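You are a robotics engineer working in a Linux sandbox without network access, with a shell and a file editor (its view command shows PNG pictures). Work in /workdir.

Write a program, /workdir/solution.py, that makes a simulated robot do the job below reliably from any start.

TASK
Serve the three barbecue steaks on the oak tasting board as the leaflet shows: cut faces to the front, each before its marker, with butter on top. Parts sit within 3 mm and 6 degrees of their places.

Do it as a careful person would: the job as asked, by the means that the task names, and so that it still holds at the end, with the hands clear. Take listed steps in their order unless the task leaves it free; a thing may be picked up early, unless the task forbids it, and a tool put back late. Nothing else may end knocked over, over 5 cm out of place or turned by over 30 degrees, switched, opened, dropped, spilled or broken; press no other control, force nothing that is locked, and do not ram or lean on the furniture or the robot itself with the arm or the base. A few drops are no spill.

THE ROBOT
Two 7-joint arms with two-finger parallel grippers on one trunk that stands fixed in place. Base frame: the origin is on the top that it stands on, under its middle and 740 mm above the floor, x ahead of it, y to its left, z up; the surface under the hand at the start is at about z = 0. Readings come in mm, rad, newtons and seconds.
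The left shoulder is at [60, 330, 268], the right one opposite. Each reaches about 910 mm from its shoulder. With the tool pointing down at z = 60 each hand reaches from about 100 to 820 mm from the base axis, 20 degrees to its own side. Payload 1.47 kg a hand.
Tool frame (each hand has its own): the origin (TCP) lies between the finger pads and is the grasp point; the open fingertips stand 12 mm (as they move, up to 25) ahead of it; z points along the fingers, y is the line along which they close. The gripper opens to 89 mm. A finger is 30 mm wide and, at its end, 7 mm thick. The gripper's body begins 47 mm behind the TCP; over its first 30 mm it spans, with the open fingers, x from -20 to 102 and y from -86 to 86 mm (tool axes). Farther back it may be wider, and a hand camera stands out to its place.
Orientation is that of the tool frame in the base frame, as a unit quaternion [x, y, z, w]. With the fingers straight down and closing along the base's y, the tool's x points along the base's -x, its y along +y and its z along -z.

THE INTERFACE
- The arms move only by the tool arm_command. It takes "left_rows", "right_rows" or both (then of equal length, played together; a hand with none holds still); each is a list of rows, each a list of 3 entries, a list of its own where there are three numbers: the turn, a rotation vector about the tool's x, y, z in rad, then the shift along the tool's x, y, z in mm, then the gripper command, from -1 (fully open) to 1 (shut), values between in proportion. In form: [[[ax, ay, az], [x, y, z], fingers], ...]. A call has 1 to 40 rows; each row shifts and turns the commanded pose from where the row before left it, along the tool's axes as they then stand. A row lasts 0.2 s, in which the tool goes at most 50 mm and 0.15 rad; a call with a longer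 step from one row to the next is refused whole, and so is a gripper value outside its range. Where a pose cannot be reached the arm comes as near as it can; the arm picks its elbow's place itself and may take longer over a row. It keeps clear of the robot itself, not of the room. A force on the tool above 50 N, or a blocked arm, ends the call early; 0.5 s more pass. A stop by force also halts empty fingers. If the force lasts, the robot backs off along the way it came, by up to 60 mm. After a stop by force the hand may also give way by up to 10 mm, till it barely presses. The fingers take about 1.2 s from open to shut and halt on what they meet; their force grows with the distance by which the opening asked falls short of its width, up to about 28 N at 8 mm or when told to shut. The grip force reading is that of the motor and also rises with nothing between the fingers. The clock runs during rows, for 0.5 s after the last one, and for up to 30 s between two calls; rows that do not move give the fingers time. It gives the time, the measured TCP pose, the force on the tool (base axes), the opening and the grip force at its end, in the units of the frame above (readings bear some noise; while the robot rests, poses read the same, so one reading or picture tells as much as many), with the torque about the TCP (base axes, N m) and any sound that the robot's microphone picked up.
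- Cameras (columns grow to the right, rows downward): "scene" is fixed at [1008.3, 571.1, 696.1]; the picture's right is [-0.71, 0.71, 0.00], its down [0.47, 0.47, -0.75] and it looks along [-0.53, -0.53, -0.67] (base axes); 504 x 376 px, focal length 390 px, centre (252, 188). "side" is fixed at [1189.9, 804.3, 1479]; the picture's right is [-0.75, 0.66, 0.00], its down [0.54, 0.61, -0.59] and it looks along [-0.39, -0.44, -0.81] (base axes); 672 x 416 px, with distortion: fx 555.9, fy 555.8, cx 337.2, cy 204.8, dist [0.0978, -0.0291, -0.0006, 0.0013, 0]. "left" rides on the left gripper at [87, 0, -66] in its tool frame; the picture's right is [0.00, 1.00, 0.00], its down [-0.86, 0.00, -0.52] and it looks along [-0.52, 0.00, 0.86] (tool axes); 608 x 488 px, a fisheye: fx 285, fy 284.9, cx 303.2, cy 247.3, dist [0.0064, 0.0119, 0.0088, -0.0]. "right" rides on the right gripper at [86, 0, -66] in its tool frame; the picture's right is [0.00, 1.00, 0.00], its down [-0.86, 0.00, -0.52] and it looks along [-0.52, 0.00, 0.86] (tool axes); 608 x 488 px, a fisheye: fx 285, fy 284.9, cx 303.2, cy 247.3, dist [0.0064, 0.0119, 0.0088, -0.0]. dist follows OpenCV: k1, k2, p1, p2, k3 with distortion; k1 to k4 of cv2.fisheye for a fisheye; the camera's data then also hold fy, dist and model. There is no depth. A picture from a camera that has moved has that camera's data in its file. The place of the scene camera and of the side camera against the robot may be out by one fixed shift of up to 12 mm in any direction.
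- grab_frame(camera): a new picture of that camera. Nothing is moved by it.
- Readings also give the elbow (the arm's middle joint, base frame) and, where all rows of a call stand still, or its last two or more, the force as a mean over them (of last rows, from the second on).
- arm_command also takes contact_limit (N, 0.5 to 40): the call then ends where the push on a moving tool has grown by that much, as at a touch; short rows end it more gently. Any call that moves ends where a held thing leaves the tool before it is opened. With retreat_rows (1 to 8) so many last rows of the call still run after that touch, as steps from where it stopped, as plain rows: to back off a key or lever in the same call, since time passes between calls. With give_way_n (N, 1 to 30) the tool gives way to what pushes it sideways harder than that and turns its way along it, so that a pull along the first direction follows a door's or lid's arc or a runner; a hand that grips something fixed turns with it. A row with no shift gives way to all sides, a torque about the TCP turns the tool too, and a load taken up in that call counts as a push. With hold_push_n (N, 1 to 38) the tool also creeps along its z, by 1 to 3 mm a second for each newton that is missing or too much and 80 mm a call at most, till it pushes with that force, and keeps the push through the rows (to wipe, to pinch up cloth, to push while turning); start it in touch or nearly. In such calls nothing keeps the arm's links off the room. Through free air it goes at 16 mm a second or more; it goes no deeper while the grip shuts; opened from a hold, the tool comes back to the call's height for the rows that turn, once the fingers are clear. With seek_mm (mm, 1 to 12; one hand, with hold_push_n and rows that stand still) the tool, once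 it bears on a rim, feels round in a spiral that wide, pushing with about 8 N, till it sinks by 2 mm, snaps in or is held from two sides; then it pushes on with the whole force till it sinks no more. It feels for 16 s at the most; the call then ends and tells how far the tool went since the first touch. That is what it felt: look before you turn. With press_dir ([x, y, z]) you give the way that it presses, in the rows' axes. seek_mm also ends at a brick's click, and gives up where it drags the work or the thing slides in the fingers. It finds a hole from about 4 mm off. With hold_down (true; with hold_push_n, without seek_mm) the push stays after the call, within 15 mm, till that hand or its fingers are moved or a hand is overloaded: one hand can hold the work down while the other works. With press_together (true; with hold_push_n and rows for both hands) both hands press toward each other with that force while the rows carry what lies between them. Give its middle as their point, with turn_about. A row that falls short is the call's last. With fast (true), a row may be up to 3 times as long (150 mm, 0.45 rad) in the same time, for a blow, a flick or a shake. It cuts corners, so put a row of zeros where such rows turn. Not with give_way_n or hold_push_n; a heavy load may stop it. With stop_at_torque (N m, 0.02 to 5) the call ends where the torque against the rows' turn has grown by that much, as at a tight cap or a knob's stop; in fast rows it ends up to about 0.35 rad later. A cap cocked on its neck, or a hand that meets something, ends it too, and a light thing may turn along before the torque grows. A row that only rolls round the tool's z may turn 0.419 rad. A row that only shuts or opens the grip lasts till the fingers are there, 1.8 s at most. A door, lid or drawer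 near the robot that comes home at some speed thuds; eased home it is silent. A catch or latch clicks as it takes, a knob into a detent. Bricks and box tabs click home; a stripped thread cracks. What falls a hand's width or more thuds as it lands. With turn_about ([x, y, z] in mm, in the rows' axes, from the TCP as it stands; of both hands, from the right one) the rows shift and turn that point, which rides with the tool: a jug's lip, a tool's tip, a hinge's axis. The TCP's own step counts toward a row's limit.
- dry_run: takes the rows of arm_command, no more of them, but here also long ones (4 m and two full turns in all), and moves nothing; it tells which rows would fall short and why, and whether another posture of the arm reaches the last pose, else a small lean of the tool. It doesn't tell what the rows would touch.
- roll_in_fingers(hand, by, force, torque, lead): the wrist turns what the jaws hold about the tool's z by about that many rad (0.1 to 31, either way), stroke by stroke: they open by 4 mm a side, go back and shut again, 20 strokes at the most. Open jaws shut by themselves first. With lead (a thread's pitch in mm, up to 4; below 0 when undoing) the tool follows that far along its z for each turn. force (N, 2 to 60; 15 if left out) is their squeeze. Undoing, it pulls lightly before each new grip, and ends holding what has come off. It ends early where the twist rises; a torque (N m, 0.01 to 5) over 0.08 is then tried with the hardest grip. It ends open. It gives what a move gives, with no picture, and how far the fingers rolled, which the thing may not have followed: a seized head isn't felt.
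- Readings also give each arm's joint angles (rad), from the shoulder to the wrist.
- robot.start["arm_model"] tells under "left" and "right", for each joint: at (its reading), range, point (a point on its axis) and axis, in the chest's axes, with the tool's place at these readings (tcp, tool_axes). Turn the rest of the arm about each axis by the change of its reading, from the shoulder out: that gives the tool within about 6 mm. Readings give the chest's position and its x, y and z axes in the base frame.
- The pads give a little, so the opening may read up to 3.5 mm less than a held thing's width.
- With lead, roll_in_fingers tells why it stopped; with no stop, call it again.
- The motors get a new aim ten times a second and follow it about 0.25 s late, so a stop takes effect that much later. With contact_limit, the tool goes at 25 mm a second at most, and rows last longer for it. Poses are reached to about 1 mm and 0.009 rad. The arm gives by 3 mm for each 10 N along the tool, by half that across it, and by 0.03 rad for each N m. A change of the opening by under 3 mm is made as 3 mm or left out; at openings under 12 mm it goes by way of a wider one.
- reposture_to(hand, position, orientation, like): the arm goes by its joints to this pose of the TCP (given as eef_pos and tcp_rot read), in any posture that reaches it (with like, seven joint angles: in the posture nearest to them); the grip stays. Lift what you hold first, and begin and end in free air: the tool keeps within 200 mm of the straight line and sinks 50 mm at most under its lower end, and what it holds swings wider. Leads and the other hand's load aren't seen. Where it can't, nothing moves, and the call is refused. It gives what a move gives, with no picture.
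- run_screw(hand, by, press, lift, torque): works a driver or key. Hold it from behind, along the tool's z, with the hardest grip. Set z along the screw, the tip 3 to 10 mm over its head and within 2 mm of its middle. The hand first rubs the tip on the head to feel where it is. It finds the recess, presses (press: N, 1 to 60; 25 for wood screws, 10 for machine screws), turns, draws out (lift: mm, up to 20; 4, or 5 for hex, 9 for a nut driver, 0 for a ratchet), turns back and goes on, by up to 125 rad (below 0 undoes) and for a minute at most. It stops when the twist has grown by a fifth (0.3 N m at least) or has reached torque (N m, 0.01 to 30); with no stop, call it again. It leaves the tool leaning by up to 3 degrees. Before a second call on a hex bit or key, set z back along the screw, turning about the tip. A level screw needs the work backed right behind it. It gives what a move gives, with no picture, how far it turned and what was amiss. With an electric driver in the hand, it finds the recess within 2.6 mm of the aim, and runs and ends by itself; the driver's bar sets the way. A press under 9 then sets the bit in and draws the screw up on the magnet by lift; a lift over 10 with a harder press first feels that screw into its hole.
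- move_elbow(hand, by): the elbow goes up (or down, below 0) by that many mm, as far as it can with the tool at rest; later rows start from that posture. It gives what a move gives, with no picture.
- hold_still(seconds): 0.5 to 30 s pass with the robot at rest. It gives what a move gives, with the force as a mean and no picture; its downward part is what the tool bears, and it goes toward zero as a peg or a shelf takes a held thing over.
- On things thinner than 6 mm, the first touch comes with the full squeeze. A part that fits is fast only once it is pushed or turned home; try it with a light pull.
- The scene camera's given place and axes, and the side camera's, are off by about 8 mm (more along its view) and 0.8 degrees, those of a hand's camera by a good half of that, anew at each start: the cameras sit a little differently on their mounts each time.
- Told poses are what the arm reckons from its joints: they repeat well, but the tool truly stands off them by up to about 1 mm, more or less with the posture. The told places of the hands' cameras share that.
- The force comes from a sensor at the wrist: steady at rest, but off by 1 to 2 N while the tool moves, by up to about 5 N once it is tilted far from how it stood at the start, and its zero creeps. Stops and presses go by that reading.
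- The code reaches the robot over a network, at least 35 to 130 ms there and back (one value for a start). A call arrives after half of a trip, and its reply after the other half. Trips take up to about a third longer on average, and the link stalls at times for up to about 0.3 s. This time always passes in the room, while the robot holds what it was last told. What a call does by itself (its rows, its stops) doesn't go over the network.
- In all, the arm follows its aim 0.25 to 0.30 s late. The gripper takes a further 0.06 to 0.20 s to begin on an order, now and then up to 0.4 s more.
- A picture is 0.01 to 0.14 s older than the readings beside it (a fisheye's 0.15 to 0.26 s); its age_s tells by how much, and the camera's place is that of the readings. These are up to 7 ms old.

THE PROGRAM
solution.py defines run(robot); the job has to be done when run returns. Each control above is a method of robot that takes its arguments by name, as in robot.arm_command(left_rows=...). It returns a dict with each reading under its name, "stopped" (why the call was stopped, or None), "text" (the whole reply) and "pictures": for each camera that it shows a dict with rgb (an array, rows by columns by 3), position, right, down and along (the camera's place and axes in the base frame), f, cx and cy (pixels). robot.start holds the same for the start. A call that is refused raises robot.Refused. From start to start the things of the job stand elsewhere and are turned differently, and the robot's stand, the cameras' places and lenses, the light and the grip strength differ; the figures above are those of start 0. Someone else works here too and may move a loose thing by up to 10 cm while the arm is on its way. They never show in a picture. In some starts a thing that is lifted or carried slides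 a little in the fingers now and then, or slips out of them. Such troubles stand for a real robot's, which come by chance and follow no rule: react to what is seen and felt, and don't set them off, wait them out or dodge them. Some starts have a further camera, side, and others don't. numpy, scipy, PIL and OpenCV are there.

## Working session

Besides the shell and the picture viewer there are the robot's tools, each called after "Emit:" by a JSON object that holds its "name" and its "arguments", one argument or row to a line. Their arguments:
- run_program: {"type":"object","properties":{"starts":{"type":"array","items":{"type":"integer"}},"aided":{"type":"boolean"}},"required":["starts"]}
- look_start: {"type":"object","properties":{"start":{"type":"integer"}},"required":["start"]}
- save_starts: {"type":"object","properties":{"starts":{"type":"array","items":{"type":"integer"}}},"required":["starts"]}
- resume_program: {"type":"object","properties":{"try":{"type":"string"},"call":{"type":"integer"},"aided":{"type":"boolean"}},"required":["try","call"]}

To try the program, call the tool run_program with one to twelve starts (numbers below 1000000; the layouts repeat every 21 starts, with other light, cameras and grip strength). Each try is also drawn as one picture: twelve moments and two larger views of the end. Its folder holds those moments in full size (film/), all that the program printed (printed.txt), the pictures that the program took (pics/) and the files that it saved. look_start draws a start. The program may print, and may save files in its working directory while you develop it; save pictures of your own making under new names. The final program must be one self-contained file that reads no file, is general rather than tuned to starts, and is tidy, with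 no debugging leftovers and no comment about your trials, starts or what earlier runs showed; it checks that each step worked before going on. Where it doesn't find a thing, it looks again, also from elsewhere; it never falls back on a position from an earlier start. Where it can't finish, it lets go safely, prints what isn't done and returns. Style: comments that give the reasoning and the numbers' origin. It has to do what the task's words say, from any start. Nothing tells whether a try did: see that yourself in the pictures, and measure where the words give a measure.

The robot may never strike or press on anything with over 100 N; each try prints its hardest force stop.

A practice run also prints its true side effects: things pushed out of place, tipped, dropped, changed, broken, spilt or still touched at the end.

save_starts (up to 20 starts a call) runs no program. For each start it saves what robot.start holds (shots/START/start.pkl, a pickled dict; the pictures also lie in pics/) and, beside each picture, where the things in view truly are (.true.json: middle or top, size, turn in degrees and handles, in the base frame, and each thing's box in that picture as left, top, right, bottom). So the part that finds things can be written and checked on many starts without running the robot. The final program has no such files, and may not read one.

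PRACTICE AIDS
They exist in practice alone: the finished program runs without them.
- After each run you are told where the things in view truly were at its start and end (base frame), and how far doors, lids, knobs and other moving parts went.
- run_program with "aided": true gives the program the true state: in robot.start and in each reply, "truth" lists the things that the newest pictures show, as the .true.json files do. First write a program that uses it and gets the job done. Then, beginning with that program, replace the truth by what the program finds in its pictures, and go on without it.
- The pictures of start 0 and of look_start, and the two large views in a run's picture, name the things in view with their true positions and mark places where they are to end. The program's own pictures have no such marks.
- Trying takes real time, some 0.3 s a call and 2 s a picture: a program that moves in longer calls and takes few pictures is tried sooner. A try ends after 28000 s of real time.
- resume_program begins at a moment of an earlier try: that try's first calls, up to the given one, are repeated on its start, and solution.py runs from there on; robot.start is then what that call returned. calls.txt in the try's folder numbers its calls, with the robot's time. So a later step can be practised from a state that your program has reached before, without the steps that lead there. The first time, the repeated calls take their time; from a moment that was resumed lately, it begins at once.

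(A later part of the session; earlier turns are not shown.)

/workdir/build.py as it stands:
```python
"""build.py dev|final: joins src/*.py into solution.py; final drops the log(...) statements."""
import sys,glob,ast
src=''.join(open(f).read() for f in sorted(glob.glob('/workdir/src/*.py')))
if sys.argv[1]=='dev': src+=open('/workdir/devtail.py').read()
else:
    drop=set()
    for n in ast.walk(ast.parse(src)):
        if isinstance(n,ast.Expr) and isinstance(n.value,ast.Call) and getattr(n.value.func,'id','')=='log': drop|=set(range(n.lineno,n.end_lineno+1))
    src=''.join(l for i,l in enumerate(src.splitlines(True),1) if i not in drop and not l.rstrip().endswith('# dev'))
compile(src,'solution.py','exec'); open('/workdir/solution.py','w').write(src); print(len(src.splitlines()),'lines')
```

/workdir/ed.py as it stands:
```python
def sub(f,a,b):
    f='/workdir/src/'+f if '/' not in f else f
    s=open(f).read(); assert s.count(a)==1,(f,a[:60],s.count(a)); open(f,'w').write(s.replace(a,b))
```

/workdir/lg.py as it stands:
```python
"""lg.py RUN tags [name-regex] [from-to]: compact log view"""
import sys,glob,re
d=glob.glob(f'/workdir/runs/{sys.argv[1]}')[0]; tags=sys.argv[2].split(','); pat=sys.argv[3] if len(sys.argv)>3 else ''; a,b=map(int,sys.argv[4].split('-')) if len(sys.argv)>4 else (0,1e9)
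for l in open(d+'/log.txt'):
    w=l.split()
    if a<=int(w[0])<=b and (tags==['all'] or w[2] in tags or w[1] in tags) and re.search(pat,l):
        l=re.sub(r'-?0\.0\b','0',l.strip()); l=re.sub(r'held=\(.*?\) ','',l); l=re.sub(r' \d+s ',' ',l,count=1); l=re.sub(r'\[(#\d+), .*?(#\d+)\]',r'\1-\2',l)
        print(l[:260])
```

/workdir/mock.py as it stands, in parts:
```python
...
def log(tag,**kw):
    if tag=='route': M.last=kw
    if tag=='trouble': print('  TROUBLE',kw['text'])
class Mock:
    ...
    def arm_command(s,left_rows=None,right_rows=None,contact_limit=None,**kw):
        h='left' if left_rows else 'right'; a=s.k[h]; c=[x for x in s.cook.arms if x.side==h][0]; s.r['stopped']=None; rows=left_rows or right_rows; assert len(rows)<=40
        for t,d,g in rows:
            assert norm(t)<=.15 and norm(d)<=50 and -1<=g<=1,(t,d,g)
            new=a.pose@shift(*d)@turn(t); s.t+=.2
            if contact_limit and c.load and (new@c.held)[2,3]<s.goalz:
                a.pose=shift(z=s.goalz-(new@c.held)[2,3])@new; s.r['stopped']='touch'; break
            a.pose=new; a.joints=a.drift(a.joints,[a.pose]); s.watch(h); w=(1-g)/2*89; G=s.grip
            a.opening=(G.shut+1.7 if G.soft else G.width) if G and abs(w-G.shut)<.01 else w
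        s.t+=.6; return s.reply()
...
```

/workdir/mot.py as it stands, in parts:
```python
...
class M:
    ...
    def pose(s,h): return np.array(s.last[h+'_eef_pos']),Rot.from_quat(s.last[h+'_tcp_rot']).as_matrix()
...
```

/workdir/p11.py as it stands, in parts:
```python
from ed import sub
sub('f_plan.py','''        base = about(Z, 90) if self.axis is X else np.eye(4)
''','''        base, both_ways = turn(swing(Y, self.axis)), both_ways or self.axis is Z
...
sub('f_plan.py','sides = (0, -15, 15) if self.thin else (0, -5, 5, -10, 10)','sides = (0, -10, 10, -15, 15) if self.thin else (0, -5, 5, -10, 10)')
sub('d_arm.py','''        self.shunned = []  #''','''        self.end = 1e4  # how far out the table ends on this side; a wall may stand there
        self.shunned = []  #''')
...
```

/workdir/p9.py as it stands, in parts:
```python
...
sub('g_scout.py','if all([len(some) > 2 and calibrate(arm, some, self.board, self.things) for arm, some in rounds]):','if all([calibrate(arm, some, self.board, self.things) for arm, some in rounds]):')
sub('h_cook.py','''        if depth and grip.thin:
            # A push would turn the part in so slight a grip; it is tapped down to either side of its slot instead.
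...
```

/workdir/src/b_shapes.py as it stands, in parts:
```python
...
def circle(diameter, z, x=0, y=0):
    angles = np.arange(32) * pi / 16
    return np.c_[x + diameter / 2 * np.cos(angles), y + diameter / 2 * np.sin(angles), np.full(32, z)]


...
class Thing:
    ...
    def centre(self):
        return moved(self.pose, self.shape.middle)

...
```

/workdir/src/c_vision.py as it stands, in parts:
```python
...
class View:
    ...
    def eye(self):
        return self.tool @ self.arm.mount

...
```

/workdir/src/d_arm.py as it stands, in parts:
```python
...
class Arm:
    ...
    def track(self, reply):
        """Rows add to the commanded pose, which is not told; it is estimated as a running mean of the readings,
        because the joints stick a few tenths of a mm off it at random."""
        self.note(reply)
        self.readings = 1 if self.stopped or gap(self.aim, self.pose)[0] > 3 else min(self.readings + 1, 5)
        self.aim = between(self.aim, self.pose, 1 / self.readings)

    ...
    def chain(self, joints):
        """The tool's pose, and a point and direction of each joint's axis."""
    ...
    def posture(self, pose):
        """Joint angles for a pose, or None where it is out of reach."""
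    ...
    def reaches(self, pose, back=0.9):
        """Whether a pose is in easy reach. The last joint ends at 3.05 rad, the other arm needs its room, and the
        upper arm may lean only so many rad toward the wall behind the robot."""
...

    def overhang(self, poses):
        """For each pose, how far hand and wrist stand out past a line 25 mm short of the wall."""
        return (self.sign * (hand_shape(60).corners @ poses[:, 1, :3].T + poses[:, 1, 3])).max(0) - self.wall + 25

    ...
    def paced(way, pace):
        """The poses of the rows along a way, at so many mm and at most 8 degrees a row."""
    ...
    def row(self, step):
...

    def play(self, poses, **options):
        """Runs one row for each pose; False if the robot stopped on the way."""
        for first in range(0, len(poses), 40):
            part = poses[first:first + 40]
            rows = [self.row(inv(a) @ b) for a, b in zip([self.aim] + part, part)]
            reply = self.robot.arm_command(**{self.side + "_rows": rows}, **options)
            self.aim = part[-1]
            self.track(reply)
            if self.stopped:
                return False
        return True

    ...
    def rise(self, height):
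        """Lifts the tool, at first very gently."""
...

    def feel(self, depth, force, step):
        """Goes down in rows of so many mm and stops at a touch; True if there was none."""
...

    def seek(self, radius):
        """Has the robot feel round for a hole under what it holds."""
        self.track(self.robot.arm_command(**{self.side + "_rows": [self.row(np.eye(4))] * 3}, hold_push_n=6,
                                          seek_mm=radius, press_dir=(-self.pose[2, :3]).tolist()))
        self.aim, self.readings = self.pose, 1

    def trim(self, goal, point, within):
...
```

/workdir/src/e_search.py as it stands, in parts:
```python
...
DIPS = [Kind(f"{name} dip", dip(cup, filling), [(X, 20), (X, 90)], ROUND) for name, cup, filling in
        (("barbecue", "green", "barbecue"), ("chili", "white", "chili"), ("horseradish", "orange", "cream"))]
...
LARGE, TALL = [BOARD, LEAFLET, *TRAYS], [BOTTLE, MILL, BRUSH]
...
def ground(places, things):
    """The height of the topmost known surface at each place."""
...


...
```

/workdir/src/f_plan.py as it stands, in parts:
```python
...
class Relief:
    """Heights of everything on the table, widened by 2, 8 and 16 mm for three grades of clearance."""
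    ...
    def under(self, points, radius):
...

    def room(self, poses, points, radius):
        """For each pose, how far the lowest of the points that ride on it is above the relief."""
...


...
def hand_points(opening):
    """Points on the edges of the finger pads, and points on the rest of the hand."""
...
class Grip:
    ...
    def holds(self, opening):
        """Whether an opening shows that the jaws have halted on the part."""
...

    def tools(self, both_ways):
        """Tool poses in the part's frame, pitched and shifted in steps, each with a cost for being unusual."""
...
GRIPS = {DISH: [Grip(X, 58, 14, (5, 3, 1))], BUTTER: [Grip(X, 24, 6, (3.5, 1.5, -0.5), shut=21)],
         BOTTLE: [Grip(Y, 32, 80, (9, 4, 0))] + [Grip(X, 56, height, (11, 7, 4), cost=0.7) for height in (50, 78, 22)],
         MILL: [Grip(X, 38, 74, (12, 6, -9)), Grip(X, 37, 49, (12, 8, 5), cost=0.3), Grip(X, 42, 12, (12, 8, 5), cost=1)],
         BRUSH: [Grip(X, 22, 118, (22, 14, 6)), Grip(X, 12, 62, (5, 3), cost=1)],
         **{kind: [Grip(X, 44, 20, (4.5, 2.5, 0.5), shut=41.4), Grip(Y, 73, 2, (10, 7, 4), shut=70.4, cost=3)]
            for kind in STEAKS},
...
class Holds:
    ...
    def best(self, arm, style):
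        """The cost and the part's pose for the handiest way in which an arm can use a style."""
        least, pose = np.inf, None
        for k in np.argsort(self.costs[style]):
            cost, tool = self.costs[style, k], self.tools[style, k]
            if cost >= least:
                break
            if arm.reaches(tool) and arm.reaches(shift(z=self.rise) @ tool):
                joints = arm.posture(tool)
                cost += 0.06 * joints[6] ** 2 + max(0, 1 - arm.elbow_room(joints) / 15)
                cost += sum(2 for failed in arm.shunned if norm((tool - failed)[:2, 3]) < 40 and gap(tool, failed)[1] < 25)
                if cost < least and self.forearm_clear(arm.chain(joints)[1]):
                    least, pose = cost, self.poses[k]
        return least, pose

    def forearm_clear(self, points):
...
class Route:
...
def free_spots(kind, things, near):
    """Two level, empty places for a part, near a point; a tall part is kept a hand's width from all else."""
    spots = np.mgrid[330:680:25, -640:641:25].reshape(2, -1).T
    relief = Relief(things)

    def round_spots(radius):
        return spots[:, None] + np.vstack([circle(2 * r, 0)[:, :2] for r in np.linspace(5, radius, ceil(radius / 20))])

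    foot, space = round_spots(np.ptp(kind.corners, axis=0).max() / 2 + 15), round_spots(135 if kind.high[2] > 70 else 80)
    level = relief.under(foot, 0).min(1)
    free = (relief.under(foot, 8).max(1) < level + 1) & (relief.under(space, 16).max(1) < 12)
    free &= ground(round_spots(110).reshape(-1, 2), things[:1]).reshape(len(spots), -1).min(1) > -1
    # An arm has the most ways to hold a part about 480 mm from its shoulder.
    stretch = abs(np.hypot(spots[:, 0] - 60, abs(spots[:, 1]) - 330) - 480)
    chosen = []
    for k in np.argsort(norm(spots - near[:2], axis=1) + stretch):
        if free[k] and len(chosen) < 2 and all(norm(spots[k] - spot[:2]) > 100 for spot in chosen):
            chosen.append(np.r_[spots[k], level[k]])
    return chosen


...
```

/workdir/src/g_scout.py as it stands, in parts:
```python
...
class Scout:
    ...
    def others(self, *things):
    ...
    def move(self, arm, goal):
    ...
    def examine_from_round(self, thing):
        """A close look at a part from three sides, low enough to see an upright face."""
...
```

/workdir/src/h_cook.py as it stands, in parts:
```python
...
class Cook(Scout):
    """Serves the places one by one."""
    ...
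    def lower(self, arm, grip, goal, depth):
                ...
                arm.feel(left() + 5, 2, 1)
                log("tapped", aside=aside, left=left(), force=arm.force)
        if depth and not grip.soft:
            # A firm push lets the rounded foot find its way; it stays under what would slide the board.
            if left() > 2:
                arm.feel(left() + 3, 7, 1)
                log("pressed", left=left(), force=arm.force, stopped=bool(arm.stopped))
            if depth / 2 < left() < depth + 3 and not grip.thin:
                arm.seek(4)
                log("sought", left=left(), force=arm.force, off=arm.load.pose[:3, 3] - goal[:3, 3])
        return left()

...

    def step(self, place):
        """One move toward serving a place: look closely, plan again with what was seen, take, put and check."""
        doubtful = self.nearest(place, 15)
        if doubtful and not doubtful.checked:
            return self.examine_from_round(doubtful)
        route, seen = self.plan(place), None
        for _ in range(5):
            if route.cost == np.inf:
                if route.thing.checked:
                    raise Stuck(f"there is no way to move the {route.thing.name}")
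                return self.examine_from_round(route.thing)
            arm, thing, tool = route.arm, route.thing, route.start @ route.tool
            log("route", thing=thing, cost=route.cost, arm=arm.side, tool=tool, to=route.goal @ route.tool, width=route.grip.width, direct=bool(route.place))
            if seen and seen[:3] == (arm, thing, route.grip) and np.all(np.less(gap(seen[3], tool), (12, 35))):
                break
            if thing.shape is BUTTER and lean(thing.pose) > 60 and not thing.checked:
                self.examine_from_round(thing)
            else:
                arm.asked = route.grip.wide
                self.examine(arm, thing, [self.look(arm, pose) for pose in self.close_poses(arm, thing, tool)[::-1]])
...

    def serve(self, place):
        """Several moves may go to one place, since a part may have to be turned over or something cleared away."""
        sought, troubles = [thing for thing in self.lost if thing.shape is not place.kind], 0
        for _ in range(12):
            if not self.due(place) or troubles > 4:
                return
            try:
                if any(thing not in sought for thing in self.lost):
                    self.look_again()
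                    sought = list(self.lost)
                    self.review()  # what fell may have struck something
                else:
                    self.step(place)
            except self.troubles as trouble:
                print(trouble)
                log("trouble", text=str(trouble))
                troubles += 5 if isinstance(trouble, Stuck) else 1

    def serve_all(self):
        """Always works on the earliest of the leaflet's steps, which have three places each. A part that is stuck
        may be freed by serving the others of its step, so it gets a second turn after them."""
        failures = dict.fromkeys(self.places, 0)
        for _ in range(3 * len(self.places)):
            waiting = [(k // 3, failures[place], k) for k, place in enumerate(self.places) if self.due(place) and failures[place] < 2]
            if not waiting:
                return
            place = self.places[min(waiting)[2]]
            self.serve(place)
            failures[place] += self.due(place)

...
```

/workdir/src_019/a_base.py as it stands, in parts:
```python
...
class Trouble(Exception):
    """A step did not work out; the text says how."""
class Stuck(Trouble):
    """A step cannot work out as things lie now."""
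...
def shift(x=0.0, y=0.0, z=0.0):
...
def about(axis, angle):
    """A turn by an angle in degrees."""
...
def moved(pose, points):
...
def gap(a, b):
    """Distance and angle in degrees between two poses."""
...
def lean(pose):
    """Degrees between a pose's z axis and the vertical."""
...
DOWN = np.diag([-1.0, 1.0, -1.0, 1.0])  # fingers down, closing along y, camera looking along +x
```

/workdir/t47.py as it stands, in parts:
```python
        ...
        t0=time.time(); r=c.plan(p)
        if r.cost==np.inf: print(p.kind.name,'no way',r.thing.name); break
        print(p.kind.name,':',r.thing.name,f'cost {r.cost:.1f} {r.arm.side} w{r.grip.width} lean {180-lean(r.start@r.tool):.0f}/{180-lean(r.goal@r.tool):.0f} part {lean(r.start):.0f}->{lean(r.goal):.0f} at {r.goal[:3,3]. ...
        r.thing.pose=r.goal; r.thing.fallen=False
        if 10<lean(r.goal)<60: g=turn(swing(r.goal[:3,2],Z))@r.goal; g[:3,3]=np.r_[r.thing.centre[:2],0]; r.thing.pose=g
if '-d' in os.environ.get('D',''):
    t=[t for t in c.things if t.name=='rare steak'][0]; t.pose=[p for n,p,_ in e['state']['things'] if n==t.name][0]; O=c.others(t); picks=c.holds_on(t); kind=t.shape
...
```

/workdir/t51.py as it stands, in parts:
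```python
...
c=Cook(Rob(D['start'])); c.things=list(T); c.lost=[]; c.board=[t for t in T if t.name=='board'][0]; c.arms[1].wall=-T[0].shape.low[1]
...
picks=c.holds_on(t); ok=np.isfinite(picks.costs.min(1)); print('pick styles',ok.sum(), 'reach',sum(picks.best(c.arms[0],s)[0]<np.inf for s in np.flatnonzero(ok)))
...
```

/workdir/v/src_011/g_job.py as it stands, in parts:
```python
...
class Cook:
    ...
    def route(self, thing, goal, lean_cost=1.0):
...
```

```bash
cd /workdir && export OMP_NUM_THREADS=1 OPENBLAS_NUM_THREADS=1 && cat >> t51.py <<'E'
a=c.arms[0]
for s in np.flatnonzero(ok):
    for k in np.flatnonzero(np.isfinite(picks.costs[s])):
        tool=picks.tools[s,k]; q=a.posture(tool); print(picks.styles[s][0].centre[2],tool[:3,3],tool[:3,2],tool[:3,0],q,a.reaches(tool),a.reaches(shift(z=50)@tool),q is not None and picks.forearm_clear(a.chain(q)[1]))
rel=picks.relief; beside=Relief(c.things)
for grip in GRIPS[kind][1:]:
    local,_=grip.tools(False); tools=(picks.poses@local[:,None]).reshape(-1,4,4); tools=tools[tools[:,2,2]<-0.47]
    pads,rest=hand_points(grip.wide); sp=hand_points(grip.width)[0]
    r=np.c_[rel.room(tools,sp,2),beside.room(tools,pads,2),rel.room(tools,rest,8),rel.room(tools,rest,2),beside.room(tools,rest,0)]
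    for t_,x in zip(tools,r):
        if x[0]>0.7 and x[1]>0.7 and x[3]>0: print(grip.centre[2],t_[:3,3],t_[:3,2],t_[:3,0],x,a.reaches(t_))
E
python t51.py 17 bottle | tail -n +14 | head -50
```

```text
[array([580., 535.,   0.]), array([ 580.  , -340.  ,    8.56])]
pick styles 3 reach 0
22.0 [349.15 258.29  28.11] [-0.62  0.34 -0.71] [-0.62  0.34  0.71] [ 0.55  0.45 -0.23  2.16 -0.04  1.31  2.98] False False True
22.0 [349.42 258.14  28.79] [-0.76  0.41 -0.5 ] [-0.44  0.24  0.87] [ 0.67  0.7  -0.35  1.92  0.03  1.59  2.9 ] False False True
22.0 [347.22 259.34  33.12] [-0.76  0.41 -0.5 ] [-0.44  0.24  0.87] [ 0.66  0.68 -0.34  1.93  0.02  1.6   2.91] False False True
50.0 [318.34 275.03  35.18] [-0.62  0.34 -0.71] [-0.62  0.34  0.71] [  8.94   2.49 -27.47  10.36  15.26] False
78.0 [278.06 296.91  28.11] [ 0.62 -0.34 -0.71] [ 0.62 -0.34  0.71] [   1.86    3.37 -166.8    29.18   25.09] False
78.0 [281.16 295.23  31.64] [ 0.62 -0.34 -0.71] [ 0.62 -0.34  0.71] [   5.4     6.9  -158.15   32.71   22.34] False
78.0 [283.12 294.16  25.29] [ 0.76 -0.41 -0.5 ] [ 0.44 -0.24  0.87] [   1.06    2.12 -166.62   14.52    2.76] False
78.0 [280.08 295.82  27.29] [ 0.76 -0.41 -0.5 ] [ 0.44 -0.24  0.87] [   3.06    4.12 -164.62   16.52   12.37] False
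78.0 [277.8  297.06  28.79] [ 0.76 -0.41 -0.5 ] [ 0.44 -0.24  0.87] [   4.56    5.62 -153.3    18.02   18.02] False
78.0 [285.32 292.97  29.62] [ 0.76 -0.41 -0.5 ] [ 0.44 -0.24  0.87] [   5.39    6.45 -172.1    18.85    7.02] False
78.0 [282.27 294.62  31.62] [ 0.76 -0.41 -0.5 ] [ 0.44 -0.24  0.87] [   7.39    8.45 -164.01   20.85   15.89] False
78.0 [279.99 295.86  33.12] [ 0.76 -0.41 -0.5 ] [ 0.44 -0.24  0.87] [   8.89    9.95 -158.79   22.35   18.2 ] False
22.0 [349.15 258.29  28.11] [-0.62  0.34 -0.71] [-0.62  0.34  0.71] [ 1.86  0.77 19.75 19.76 19.76] False
22.0 [346.05 259.98  31.64] [-0.62  0.34 -0.71] [-0.62  0.34  0.71] [  5.4    1.18 -31.41  23.3   23.3 ] False
22.0 [342.94 261.66  35.18] [-0.62  0.34 -0.71] [-0.62  0.34  0.71] [  8.94   1.58 -27.87  26.83  26.84] False
22.0 [349.42 258.14  28.79] [-0.76  0.41 -0.5 ] [-0.44  0.24  0.87] [4.56 5.62 8.52 8.52 8.52] False
22.0 [347.22 259.34  33.12] [-0.76  0.41 -0.5 ] [-0.44  0.24  0.87] [ 8.89  6.22 12.85 12.85 12.85] False
```

```bash
cd /workdir && export OMP_NUM_THREADS=1 OPENBLAS_NUM_THREADS=1 && cat > p12.py <<'E'
from ed import sub
open('/workdir/src/f_plan.py','a').write('''

def way_out(thing, others, arms):
    """How to slide a low part toward open ground with shut fingertips on its top: arm, tool pose and step, or None."""
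    kind, around, (pads, rest) = thing.shape, Relief(others), hand_points(0)
    skin, size = moved(thing.pose, kind.skin), kind.high - kind.low
    spots = moved(thing.pose, kind.middle + np.c_[[0, 0.2, -0.2]] * size * (size == size.max()))
    spots[:, 2] = ground(spots, [thing])
    tools = []
    for pitch, spot, yaw, roll in itertools.product((0, 20, 40), spots, range(0, 360, 30), range(0, 360, 90)):
        attitude = about(Z, yaw) @ about(Y, pitch) @ about(Z, roll) @ DOWN
        tips = moved(attitude, pads)
        tools.append(shift(*spot - tips[tips[:, 2] < tips[:, 2].min() + 0.5].mean(0)) @ attitude)
    steps = np.vstack([circle(2 * length, 0)[::2] for length in (30, 60, 90)])
    rings = thing.centre + steps[:, None] + np.vstack([circle(2 * radius, 0) for radius in (30, 50, 70, 90)])
    crowding = np.clip(around.under(rings, 8) - skin[:, 2].min(), 0, 60).mean(1)
    on_table = ground(rings.reshape(-1, 3), others[:1]).reshape(len(steps), -1).min(1) > -1
    for step in steps[on_table][np.argsort(crowding[on_table])]:
        way = np.array([shift(*share * step) for share in np.linspace(0, 1, 10)])
        room = around.room(way, skin, 0)
        for tool in tools if room.min() > min(room[0], 0) - 1.5 else ():
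            if around.room(way @ tool, pads, 2).min() > 0.7 and around.room(way @ tool, rest, 8).min() > 5:
                for arm in sorted(arms, key=lambda arm: norm(arm.shoulder - thing.centre)):
                    if all(arm.reaches(end @ tool) for end in (shift(z=30), way[0], way[-1])) and not arm.shuns(tool):
                        return arm, tool, step
    return None
''')
sub('f_plan.py','''                cost += sum(2 for failed in arm.shunned if norm((tool - failed)[:2, 3]) < 40 and gap(tool, failed)[1] < 25)
''','''                cost += 2 * arm.shuns(tool)
''')
sub('d_arm.py','''    def overhang(self, poses):''','''    def shuns(self, pose):
        """How often something went wrong at about this pose."""
        return sum(norm((pose - failed)[:2, 3]) < 40 and gap(pose, failed)[1] < 25 for failed in self.shunned)

    def overhang(self, poses):''')
sub('d_arm.py','''    def seek(self, radius):
        """Has the robot feel round for a hole under what it holds."""
        self.track(self.robot.arm_command(**{self.side + "_rows": [self.row(np.eye(4))] * 3}, hold_push_n=6,
                                          seek_mm=radius, press_dir=(-self.pose[2, :3]).tolist()))
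        self.aim, self.readings = self.pose, 1
''','''    def bear_down(self, poses, force, **options):
        """Runs rows while the robot keeps up a downward push."""
        self.play(poses, hold_push_n=force, press_dir=(-self.pose[2, :3]).tolist(), **options)
        self.aim, self.readings = self.pose, 1
''')
sub('h_cook.py','arm.seek(4)','arm.bear_down([arm.aim] * 3, 6, seek_mm=4)')
sub('h_cook.py','''                if route.thing.checked:
                    raise Stuck(f"there is no way to move the {route.thing.name}")
                return self.examine_from_round(route.thing)
''','''                return self.slide_out(route.thing) if route.thing.checked else self.examine_from_round(route.thing)
''')
sub('h_cook.py','''    def step(self, place):''','''    def slide_out(self, thing):
        """The last resort for a part that has come to lie where no grip gets at it."""
        low = np.ptp(moved(thing.pose, thing.shape.corners)[:, 2]) < 60
        loose = lean(thing.pose) > 60 or thing.fallen and thing.shape not in DIPS
        way = low and loose and way_out(thing, self.others(thing), self.arms)
        if not way:
            raise Stuck(f"there is no way to move the {thing.name}")
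        arm, tool, step = way
        arm.asked, thing.checked = 0, False
        arm.shunned.append(tool)
        self.move(arm, shift(z=30) @ tool)
        if not arm.feel(45, 2, 2):
            # The pads cling to a part better than the table does, if they press a good deal harder than it weighs.
            arm.bear_down(arm.paced([arm.aim, shift(*step) @ arm.aim], 4), 8 if thing.shape in TALL else 4)
            thing.pose = shift(*step) @ thing.pose
        log("slid", thing=thing, tool=tool, step=step, now=arm.pose, force=arm.force)
        arm.rise(30)

    def step(self, place):''')
sub('/workdir/t47.py',"""        if r.cost==np.inf: print(p.kind.name,'no way',r.thing.name); break
""","""        if r.cost==np.inf:
            w=way_out(r.thing,c.others(r.thing),c.arms); print(p.kind.name,'no way',r.thing.name,w and (w[0].side,180-lean(w[1]),w[2]),f'{time.time()-t0:.0f}s')
            if not w: break
            r.thing.pose=shift(*w[2])@r.thing.pose; lv=ground(r.thing.centre[None],c.others(r.thing))[0]; r.thing.pose[2,3]+=lv-moved(r.thing.pose,r.thing.shape.corners)[:,2].min(); continue
""")
sub('/workdir/mock.py',"            if contact_limit and c.load","            if contact_limit and c.asked==0 and not c.load and new[2,3]<a.pose0-30: s.r['stopped']='touch'; break\n            if contact_limit and c.load")
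sub('/workdir/mock.py',"assert len(rows)<=40\n","assert len(rows)<=40; a.pose0=a.pose[2,3]\n")
E
python p12.py && python build.py dev && (python t47.py 023_start226 9999 10 > o1.txt 2>&1 & python mock.py 17 > o2.txt 2>&1; wait); cat o1.txt o2.txt
```

```text
2070 lines
medium marker no way medium marker ('right', 0.0, array([-30.,   0.,   0.])) 2s
medium marker : medium marker cost 15.4 left w24 lean 0/0 part 90->90 at [564. 182.  11.] 2s
medium marker : medium marker cost 9.1 left w46 lean 60/30 part 90->0 at [387. -94.   6.] 11s
All parts are in their places.
17 cpu 128s sim 808s rep 50 j2 -0.68 j7 2.54 room 15  | bottle 9.1 l 0/0 w56 ->614,475 l90 | bottle 5.4 l 60/30 w56 0 []
```

```bash
cd /workdir && cat >> devtail.py <<'E'
    _sl = list(_J.get('slide', []))
    def _pick(s, route, _old=Cook.pick):
        if route.thing.name in _sl and (lean(route.thing.pose) > 60 or route.thing.fallen):
            _sl.remove(route.thing.name); s.slide_out(route.thing); raise Trouble('injected slide')
        _old(s, route)
    Cook.pick = _pick
E
echo '{"only":["bottle","marker","mill"],"drop":["rare marker","well marker"],"at":[0.5,1.0],"tilt":[0,25],"lift":10,"slide":["bottle","mill","rare marker","well marker"]}' > drop.json; python build.py dev
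```

```text
2076 lines
```

Emit:
{"name": "run_program", "arguments": {
  "starts": [38,31],
  "aided": true
}}

```text
start 38: the program ran to its end; ended at 1473 s after 776 calls; force stops 0; side effects: none; picture: runs/024_start38/film.png
truly, at the start (base frame, mm): oak tasting board middle [531.0, -9.0, 11.0], turned 88.0 degrees; cast iron dish middle [512.0, -400.0, 18.0], turned 90.0 degrees; rare steak middle [550.0, 320.0, 24.0], turned 90.0 degrees; herb butter round middle [692.0, 194.0, 7.0], turned -87.0 degrees; rare marker middle [415.0, -240.0, 43.0], turned 90.0 degrees; barbecue sauce dip middle [625.0, -320.0, 25.0], turned 90.0 degrees; cast iron dish middle [512.0, -320.0, 18.0], turned 90.0 degrees; medium steak middle [524.0, 408.0, 24.0], turned 99.0 degrees; herb butter round middle [590.0, 383.0, 16.0], turned 96.0 degrees; medium marker middle [415.0, -400.0, 43.0], turned 90.0 degrees; chili flakes dip middle [616.0, -258.0, 25.0], turned 83.0 degrees; cast iron dish middle [485.0, -239.0, 18.0], turned 79.0 degrees; well done steak middle [550.0, 240.0, 24.0], turned 90.0 degrees; herb butter round middle [632.0, 313.0, 16.0], turned -116.0 degrees; well done marker middle [415.0, -320.0, 43.0], turned 90.0 degrees; horseradish dip middle [617.0, -469.0, 16.0], turned 50.0 degrees
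truly, at the end (base frame, mm): oak tasting board middle [531.0, -9.0, 11.0], turned 88.0 degrees; cast iron dish middle [512.0, -400.0, 18.0], turned 90.0 degrees; rare steak middle [550.0, 320.0, 24.0], turned 90.0 degrees; herb butter round middle [692.0, 194.0, 7.0], turned -87.0 degrees; rare marker middle [439.0, -129.0, 38.0], turned 88.0 degrees; barbecue sauce dip middle [625.0, -320.0, 25.0], turned 90.0 degrees; cast iron dish middle [512.0, -320.0, 18.0], turned 90.0 degrees; medium steak middle [524.0, 408.0, 24.0], turned 99.0 degrees; herb butter round middle [590.0, 383.0, 16.0], turned 96.0 degrees; medium marker middle [445.0, -48.0, 38.0], turned -92.0 degrees; chili flakes dip middle [616.0, -258.0, 25.0], turned 83.0 degrees; cast iron dish middle [485.0, -239.0, 18.0], turned 79.0 degrees; well done steak middle [550.0, 240.0, 24.0], turned 90.0 degrees; herb butter round middle [632.0, 313.0, 16.0], turned -116.0 degrees; well done marker middle [446.0, 31.0, 38.0], turned 88.0 degrees; horseradish dip middle [617.0, -469.0, 16.0], turned 50.0 degrees
the rare marker slipped out of the fingers
injected slide
the well marker slipped out of the fingers
injected slide
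the well marker is not where it was
injected slide
All parts are in their places.
real 973s cpu 315s sim 1473s calls 776 pics 129

start 31: the program ran to its end; ended at 1185 s after 691 calls; force stops 0; side effects: none; picture: runs/024_start31/film.png
truly, at the start (base frame, mm): oak tasting board middle [543.0, 14.0, 11.0], turned 91.0 degrees; cast iron dish middle [512.0, -400.0, 18.0], turned 90.0 degrees; rare steak middle [550.0, 320.0, 24.0], turned 90.0 degrees; herb butter round middle [471.0, 240.0, 16.0], turned 79.0 degrees; rare marker middle [415.0, -240.0, 43.0], turned 90.0 degrees; barbecue sauce dip middle [625.0, -320.0, 25.0], turned 90.0 degrees; cast iron dish middle [480.0, -325.0, 18.0], turned -84.0 degrees; medium steak middle [550.0, 400.0, 24.0], turned 90.0 degrees; herb butter round middle [452.0, 357.0, 16.0], turned -114.0 degrees; medium marker middle [415.0, -400.0, 43.0], turned 90.0 degrees; chili flakes dip middle [643.0, -386.0, 25.0], turned -88.0 degrees; cast iron dish middle [512.0, -240.0, 18.0], turned 90.0 degrees; well done steak middle [550.0, 240.0, 24.0], turned 90.0 degrees; herb butter round middle [621.0, 368.0, 16.0], turned 38.0 degrees; well done marker middle [415.0, -320.0, 43.0], turned 90.0 degrees; horseradish dip middle [637.0, -479.0, 16.0], turned -2.0 degrees
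truly, at the end (base frame, mm): oak tasting board middle [543.0, 14.0, 11.0], turned 91.0 degrees; cast iron dish middle [512.0, -400.0, 18.0], turned 90.0 degrees; rare steak middle [550.0, 320.0, 24.0], turned 90.0 degrees; herb butter round middle [471.0, 240.0, 16.0], turned 79.0 degrees; rare marker middle [460.0, -110.0, 38.0], turned -89.0 degrees; barbecue sauce dip middle [625.0, -320.0, 25.0], turned 90.0 degrees; cast iron dish middle [480.0, -325.0, 18.0], turned -84.0 degrees; medium steak middle [550.0, 400.0, 24.0], turned 90.0 degrees; herb butter round middle [452.0, 357.0, 16.0], turned -114.0 degrees; medium marker middle [460.0, -29.0, 38.0], turned -89.0 degrees; chili flakes dip middle [643.0, -386.0, 25.0], turned -88.0 degrees; cast iron dish middle [512.0, -240.0, 18.0], turned 90.0 degrees; well done steak middle [550.0, 240.0, 24.0], turned 90.0 degrees; herb butter round middle [621.0, 368.0, 16.0], turned 38.0 degrees; well done marker middle [456.0, 50.0, 38.0], turned 91.0 degrees; horseradish dip middle [637.0, -479.0, 16.0], turned -2.0 degrees
the rare marker slipped out of the fingers
injected slide
the well marker slipped out of the fingers
injected slide
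the well marker is not where it was
injected slide
All parts are in their places.
real 758s cpu 207s sim 1185s calls 691 pics 114
```

```bash
cd /workdir && for s in 38 31; do python lg.py 024_start$s slid,inject,trouble,REPLY,examine,route,find | awk '/slid|inject|trouble|REPLY/{print; n=2; next} n>0{print; n--}' | cut -c1-250; echo; done
```

```text
85 inject thing=rare marker@([441.8 -161.0 87.8][21.4 -1.1 -90.2])
85 trouble text=injected drop opening=0.00 thing=rare marker@([441.8 -161.0 87.8][21.4 -1.1 -90.2])
88 trouble text=the rare marker slipped out of the fingers
100 find found=[rare marker@([443.0 -193.5 10.9][56.3 -84.5 -67.1])] lost=[] views=#18-#21
117 route thing=rare marker@([443.0 -193.5 10.9][56.3 -84.5 -67.1]) cost=15.95 arm=right tool=([383.2 -176.5 32.8][167.6 -18.9 -18.4]) to=([404.7 -550.8 28.2][-42.8 159.8 5.6]) width=46 direct=False
139 slid thing=rare marker@([387.5 -171.1 10.9][-84.9 -55.8 68.3]) tool=([411.6 -187.8 35.3][0 180 0]) step=[-55.4 23.0 0] now=([354.6 -166.1 31.1][0 179.8 0]) force=[-0.2 -0.6 2.5]
140 trouble text=injected slide
140 route thing=rare marker@([387.5 -171.1 10.9][-84.9 -55.8 68.3]) cost=14.51 arm=right tool=([367.6 -161.8 34.0][17.9 176.0 -19.2]) to=([343.0 -515.0 26.9][180 0 0]) width=24 direct=False
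152 examine thing=rare marker@([426.0 -188.8 7.2][53.3 -81.1 -67.7]) marks=[-0.24, 1.04] odds=[1.95, 1.85] change=[42.45, 3.95] at=([-182.8 99.4 6.9][-23.2 -122.5 -125.8]) views=#28-#29 names=[1.92, -0.67, -0.84]
291 inject thing=well marker@([433.3 11.4 122.8][-17.1 20 -90.4])
291 trouble text=injected drop opening=0.00 thing=well marker@([433.3 11.4 122.8][-17.1 20 -90.4])
294 trouble text=the well marker slipped out of the fingers
307 find found=[well marker@([422.7 25.9 3.5][79.4 -50.5 -49.7])] lost=[] views=#53-#56
323 route thing=well marker@([422.7 25.9 3.5][79.4 -50.5 -49.7]) cost=53.10 arm=right tool=([375.6 3.6 26.5][175.1 39.7 0.4]) to=([463.6 -528.5 25.4][171.5 -53.1 0]) width=46 direct=False
339 slid thing=well marker@([394.7 14.6 2.2][79.6 -50.4 -49.9]) tool=([393.6 12.3 28.3][127.3 -127.3 0]) step=[-27.7 -11.5 0] now=([365.8 1.0 28.5][127.4 -127.0 0]) force=[0.8 0.1 2.9]
340 trouble text=injected slide
340 route thing=well marker@([394.7 14.6 2.2][79.6 -50.4 -49.9]) cost=53.07 arm=right tool=([347.7 -7.7 25.2][175.4 39.7 0.4]) to=([463.5 -528.6 25.3][171.7 -53.3 0.2]) width=46 direct=False
347 examine thing=well marker@([397.3 13.0 2.0][79.6 -49.8 -49.8]) marks=[-0.18] odds=[0.09, -2.88] change=[3.24, 0.50] at=([17.8 134.4 2.2][27.8 -111.8 -111.9]) views=#63-#64 names=[-2.68, -2.66, -1.76]
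347 trouble text=the well marker is not where it was
360 find found=[well marker@([391.6 65.5 2.0][79.4 -50.5 -50.5])] lost=[] views=#65-#68
378 route thing=well marker@([391.6 65.5 2.0][79.4 -50.5 -50.5]) cost=53.09 arm=left tool=([344.5 43.5 25.1][-175.7 -39.1 0]) to=([486.9 526.5 25.1][-175.7 -39.1 0]) width=46 direct=False
551 slid thing=bottle@([335.2 310.3 15.6][53.5 -89.5 -89.5]) tool=([298.6 287.5 56.8][116.4 -116.4 -20.5]) step=[-23.0 55.4 0] now=([279.2 343.4 56.5][116.5 -116.9 -19.9]) force=[1.5 -2.1 8.2]
552 trouble text=injected slide
570 examine thing=bottle@([341.2 302.2 15.7][53.2 -89.9 -89.9]) marks=[0.68, 0.76] odds=[0.89, 0.95, 1.77] change=[9.75, 0.53] at=([306.0 199.2 16.1][26.9 112.2 112.3]) views=#95-#97 names=[1.18]
573 slid thing=bottle@([320 323.5 15.7][53.2 -89.9 -89.9]) tool=([274.4 335.4 59.6][177.3 0 -31.3]) step=[-21.2 21.2 0] now=([256.4 356.9 60.2][177.2 -0.2 -30.4]) force=[1.7 -3.2 7.4]
590 examine thing=bottle@([322.6 322.1 15.7][53.6 -89.4 -89.4]) marks=[0.75, 0.75] odds=[0.91, 1.04, 1.63] change=[3.07, 0.63] at=([325.2 218.4 16.1][26.3 112.6 112.7]) views=#98-#100 names=[1.18]
596 slid thing=bottle@([294.9 333.6 15.7][53.6 -89.4 -89.4]) tool=([263.0 354.6 56.8][116.4 -116.4 -20.5]) step=[-27.7 11.5 0] now=([239.1 365.5 56.4][116.8 -116.5 -20.1]) force=[2.4 -2.3 7.2]
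609 examine thing=bottle@([301.1 331.1 15.7][53.6 -89.4 -89.4]) marks=[0.74, 0.74] odds=[0.89, 1.18, 1.82] change=[6.64, 0.06] at=([333.6 240.2 16.1][26.2 112.6 112.7]) views=#101-#103 names=[1.30]
614 slid thing=bottle@([331.1 331.1 15.7][53.6 -89.4 -89.4]) tool=([233.9 363.5 59.6][177.3 0 -31.3]) step=[30 0 0] now=([263.8 363.8 60][177.3 -0.2 -31.3]) force=[-4.8 0.7 8.5]
633 examine thing=bottle@([331.4 330.6 15.7][53.6 -89.4 -89.4]) marks=[0.79, 0.79] odds=[0.81, 1.16, 1.62] change=[0.57, 0.07] at=([334.0 209.9 16.1][26.3 112.6 112.7]) views=#104-#106 names=[1.20]
636 slid thing=bottle@([319.9 302.9 15.7][53.6 -89.4 -89.4]) tool=([271.8 363.1 56.9][-116.4 -116.4 20.5]) step=[-11.5 -27.7 0] now=([263.8 335.5 56.5][-116.5 -116.3 20.2]) force=[-0.2 3.6 7.8]
652 examine thing=bottle@([322.7 306.9 15.7][54.5 -88.4 -88.4]) marks=[0.75, 0.74] odds=[0.95, 1.13, 1.50] change=[3.18, 1.48] at=([310.1 217.8 16.1][25.0 113.5 113.5]) views=#107-#109 names=[1.19]
659 slid thing=bottle@([344.0 328.1 15.7][54.5 -88.4 -88.4]) tool=([262.2 338.5 56.8][140.4 -81.0 -14.3]) step=[21.2 21.2 0] now=([285.2 359.6 56.4][140.4 -81.1 -14.3]) force=[-1.6 -2.5 6.1]
660 route thing=mill@([579.6 585.0 0][0 0 66.4]) cost=0.64 arm=left tool=([579.6 585.0 86.1][-171.0 -56.2 0]) to=([534.6 114.3 94.0][178.0 -26.3 0.1]) width=38 direct=True
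666 examine thing=mill@([579.9 585.1 0][0 0 69.1]) marks=[0.87, 0.86] odds=[1.28, 1.51] change=[0.25, 0.00] at=([596.1 -30.5 0.6][0 -0.1 -19.1]) views=#110-#111 names=[1.43]

92 inject thing=rare marker@([452.7 -130.4 86.5][-3.6 10.2 -88.4])
92 trouble text=injected drop opening=0.00 thing=rare marker@([452.7 -130.4 86.5][-3.6 10.2 -88.4])
95 trouble text=the rare marker slipped out of the fingers
107 find found=[rare marker@([476.6 -136.7 28.1][-91.9 51.6 -42.2])] lost=[] views=#18-#21
126 route thing=rare marker@([476.7 -136.5 28.0][-91.8 51.6 -42.3]) cost=15.40 arm=right tool=([486.9 -130.3 51.0][169.3 47.1 -17.3]) to=([383.3 -627.5 26.9][173.9 46.6 0]) width=24 direct=False
152 slid thing=rare marker@([386.8 -136.3 27.7][56.5 98.6 85.9]) tool=([504.0 -120.1 49.4][0 180 0]) step=[-90 0 0] now=([413.9 -120.1 47.3][0.4 179.9 -0.2]) force=[1.0 -0.1 0]
153 trouble text=injected slide
153 route thing=rare marker@([386.8 -136.3 27.7][56.5 98.6 85.9]) cost=14.22 arm=right tool=([406.9 -124.5 49.5][171.5 47.1 -12.4]) to=([394.6 -621.0 26.9][173.9 46.6 0]) width=24 direct=False
164 examine thing=rare marker@([417.3 -134.5 24.4][-79.5 46.6 -47.5]) marks=[-0.24, 1.05] odds=[0.60, 1.57] change=[31.32, 9.59] at=([-146.4 129.8 24.3][-27.6 110 -112.4]) views=#30-#31 names=[1.26, -0.70, -1.09]
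335 inject thing=well marker@([437.8 -35.2 135.3][-2.5 24.5 -88.0])
335 trouble text=injected drop opening=0.00 thing=well marker@([437.8 -35.2 135.3][-2.5 24.5 -88.0])
338 trouble text=the well marker slipped out of the fingers
350 find found=[well marker@([386.5 -35.7 0.8][-51.4 50.3 -77.4])] lost=[] views=#56-#59
374 route thing=well marker@([386.5 -35.7 0.8][-51.4 50.3 -77.4]) cost=16.34 arm=right tool=([415.4 -35.0 42.6][-178.9 -2.7 -14.5]) to=([485.8 -530 28.2][148.4 85.7 -19.5]) width=46 direct=False
401 slid thing=well marker@([330.3 -58.7 1.7][-51.9 50.4 -77.8]) tool=([415.0 -34.9 41.1][0 180 0]) step=[-55.4 -23.0 0] now=([359.3 -57.1 27.7][0.4 -179.8 0]) force=[0.5 -0.7 0.6]
402 trouble text=injected slide
402 route thing=well marker@([330.3 -58.7 1.7][-51.9 50.4 -77.8]) cost=6.68 arm=left tool=([383.3 -57.2 37.0][2.0 -158.9 0.6]) to=([445.2 49.9 68.8][-1.9 134.9 0.7]) width=46 direct=True
413 examine thing=well marker@([329.4 -59.4 0.4][-47.6 50.3 -77.5]) marks=[-0.56] odds=[-2.93, -2.76] change=[2.30, 3.93] at=([-68.0 215.6 0.5][4.0 94.0 -152.3]) views=#68-#69 names=[-2.90, -2.90, -2.85]
413 trouble text=the well marker is not where it was
430 find found=[well marker@([386.8 -36.5 1.1][-51.1 49.7 -77.7])] lost=[] views=#70-#73
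454 route thing=well marker@([386.8 -36.5 1.1][-51.1 49.7 -77.7]) cost=15.11 arm=right tool=([424.2 -35.4 44.1][-175.2 -2.7 -38.7]) to=([490 -522.7 25.1][155.9 90 0]) width=46 direct=False
599 slid thing=mill@([336.6 329.0 21.2][69.3 -71.1 -69.9]) tool=([308.9 319.0 63.0][116.4 -116.4 -20.5]) step=[-27.7 11.5 0] now=([284.9 329.0 62.8][116.8 -116.6 -19.9]) force=[4.1 -1.1 5.7]
600 trouble text=injected slide
600 route thing=mill@([336.6 329.0 21.2][69.3 -71.1 -69.9]) cost=10.14 arm=left tool=([267.0 330.8 37.4][-178.5 2.3 21.9]) to=([575.5 572.0 36.8][114.9 110.8 1.0]) width=38 direct=False
609 examine thing=mill@([339.4 327.2 21.2][69.2 -71.3 -70]) marks=[0.84, 0.61] odds=[1.50, 1.35] change=[3.21, 0.19] at=([318.1 195.7 21.8][3.7 126.6 124.7]) views=#100-#101 names=[1.39]
```

```bash
cd /workdir && export OMP_NUM_THREADS=1 OPENBLAS_NUM_THREADS=1 && cat > p13.py <<'E'
from ed import sub
sub('f_plan.py','''    """Two level, empty places for a part, near a point; a tall part is kept a hand's width from all else."""''',
'''    """Two level, empty places for a part, near a point; a tall part is best kept a hand's width from all else."""''')
sub('f_plan.py','''    foot, space = round_spots(np.ptp(kind.corners, axis=0).max() / 2 + 15), round_spots(135 if kind.high[2] > 70 else 80)
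    level = relief.under(foot, 0).min(1)
    free = (relief.under(foot, 8).max(1) < level + 1) & (relief.under(space, 16).max(1) < 12)
''','''    def open_within(radius):
        return relief.under(round_spots(radius), 16).max(1) < 12

    foot = round_spots(np.ptp(kind.corners, axis=0).max() / 2 + 15)
    level = relief.under(foot, 0).min(1)
    free = (relief.under(foot, 8).max(1) < level + 1) & open_within(80)
''')
sub('f_plan.py','''    chosen = []
    for k in np.argsort(norm(spots - near[:2], axis=1) + stretch):''','''    cramped = sum(150 * ~open_within(radius) for radius in (105, 135)) * (kind in TALL)
    chosen = []
    for k in np.argsort(norm(spots - near[:2], axis=1) + stretch + cramped):''')
sub('h_cook.py','''        """The last resort for a part that has come to lie where no grip gets at it."""''','''        """The last resort for a part that has come to lie where no grip gets at it; False if it is no use either."""''')
sub('h_cook.py','''            raise Stuck(f"there is no way to move the {thing.name}")
        arm, tool, step = way''','''            return False
        arm, tool, step = way''')
sub('h_cook.py','''4), 8 if thing.shape in TALL else 4)''','''4), 4 if GRIPS[thing.shape][0].soft else 8)''')
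sub('h_cook.py','''        arm.rise(30)

    def step(self, place):''','''        arm.rise(30)
        return True

    def step(self, place, last_turn):''')
sub('h_cook.py','''                return self.slide_out(route.thing) if route.thing.checked else self.examine_from_round(route.thing)
''','''                if not route.thing.checked:
                    return self.examine_from_round(route.thing)
                if last_turn and self.slide_out(route.thing):
                    return None
                raise Stuck(f"there is no way to move the {route.thing.name}")
''')
sub('h_cook.py','def serve(self, place):','def serve(self, place, last_turn):')
sub('h_cook.py','self.step(place)','self.step(place, last_turn)')
sub('h_cook.py','self.serve(place)','self.serve(place, failures[place] > 0)')
E
python p13.py && python build.py dev && (timeout 570 python mock.py 17 8 12 15 4 > o1.txt 2>&1 & timeout 570 python mock.py 10 14 18 20 5 6 > o2.txt 2>&1; wait); cat o1.txt o2.txt | cut -c1-600
```

```text
2085 lines
there is no way to move the bottle
  TROUBLE there is no way to move the bottle
All parts are in their places.
17 cpu 117s sim 803s rep 43 j2 -0.68 j7 2.62 room 29  | bottle 9.9 l 0/0 w56 ->580,379 l90 | bottle 5.7 l 45/45 w56 0 []
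All parts are in their places.
8 cpu 100s sim 788s rep 55 j2 -0.58 j7 2.54 room 5 left butter [698. 335.  36.] q[ 0.21  1.04 -0.48  1.07  0.54  1.34 -0.48] | butter 3.8 l 13/30 w24 | bottle 9.2 l 2/0 w56 ->614,475 l90 | bottle 5.3 l 60/30 w56 0 []
All parts are in their places.
12 cpu 89s sim 808s rep 66 j2 -0.60 j7 2.41 room 13  | butter 2.8 l 3/30 w24 | bottle 10.1 l 15/15 w56 ->580,379 l90 | bottle 5.2 l 60/30 w56 0 []
All parts are in their places.
15 cpu 107s sim 811s rep 61 j2 -0.52 j7 2.54 room 10  | butter 5.8 l 30/20 w24 ->527,362 l40 | bottle 7.0 l 30/60 w56 0 []
All parts are in their places.
4 cpu 61s sim 764s rep 35 j2 -0.57 j7 2.37 room 16  | mill 9.4 l 14/14 w38 ->580,367 l91 | mill 4.0 l 61/30 w38 0 []
All parts are in their places.
10 cpu 56s sim 796s rep 64 j2 -0.53 j7 2.36 room 16  | mill 8.3 l 14/14 w38 ->605,392 l91 | mill 4.1 l 61/30 w38 0 []
All parts are in their places.
14 cpu 63s sim 787s rep 52 j2 -0.72 j7 2.73 room 9  | mill 9.1 l 14/14 w37 ->502,409 l91 | mill 4.0 l 61/30 w38 0 []
All parts are in their places.
18 cpu 61s sim 789s rep 46 j2 -0.52 j7 2.72 room 4 right horseradish dip [ 667. -483.   34.] q[ 0.02  0.79 -0.35  1.51  0.31  0.89  0.07] | mill 8.3 l 14/14 w38 ->605,392 l91 | mill 4.1 l 61/30 w38 0 []
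All parts are in their places.
20 cpu 67s sim 801s rep 57 j2 -0.57 j7 2.59 room 5 right horseradish dip [ 701. -334.   42.] q[ 0.27  0.92 -0.42  1.27  0.36  1.12 -0.23] | mill 8.3 l 14/14 w38 ->580,367 l91 | mill 4.1 l 61/30 w38 0 []
there is no way to move the rare steak
  TROUBLE there is no way to move the rare steak
All parts are in their places.
5 cpu 108s sim 892s rep 71 j2 -0.58 j7 2.34 room 8  | rare steak 5.0 l 0/0 w44 ->530,435 l0 | mill 5.2 r 0/0 w38 ->555,-640 l0 | rare steak 2.8 l 0/0 w44 ->480,185 l0 | butter 2.9 l 10/30 w24 0 []
All parts are in their places.
6 cpu 76s sim 827s rep 51 j2 -0.55 j7 2.29 room 20  | bottle 2.8 l 0/0 w32 ->555,535 l0 | butter 5.0 l 15/35 w24 ->559,260 l40 0 []
```

```bash
cd /workdir && mv drop.json drop_s.json && python build.py dev && cp -r src src_025
```

```text
2085 lines
```

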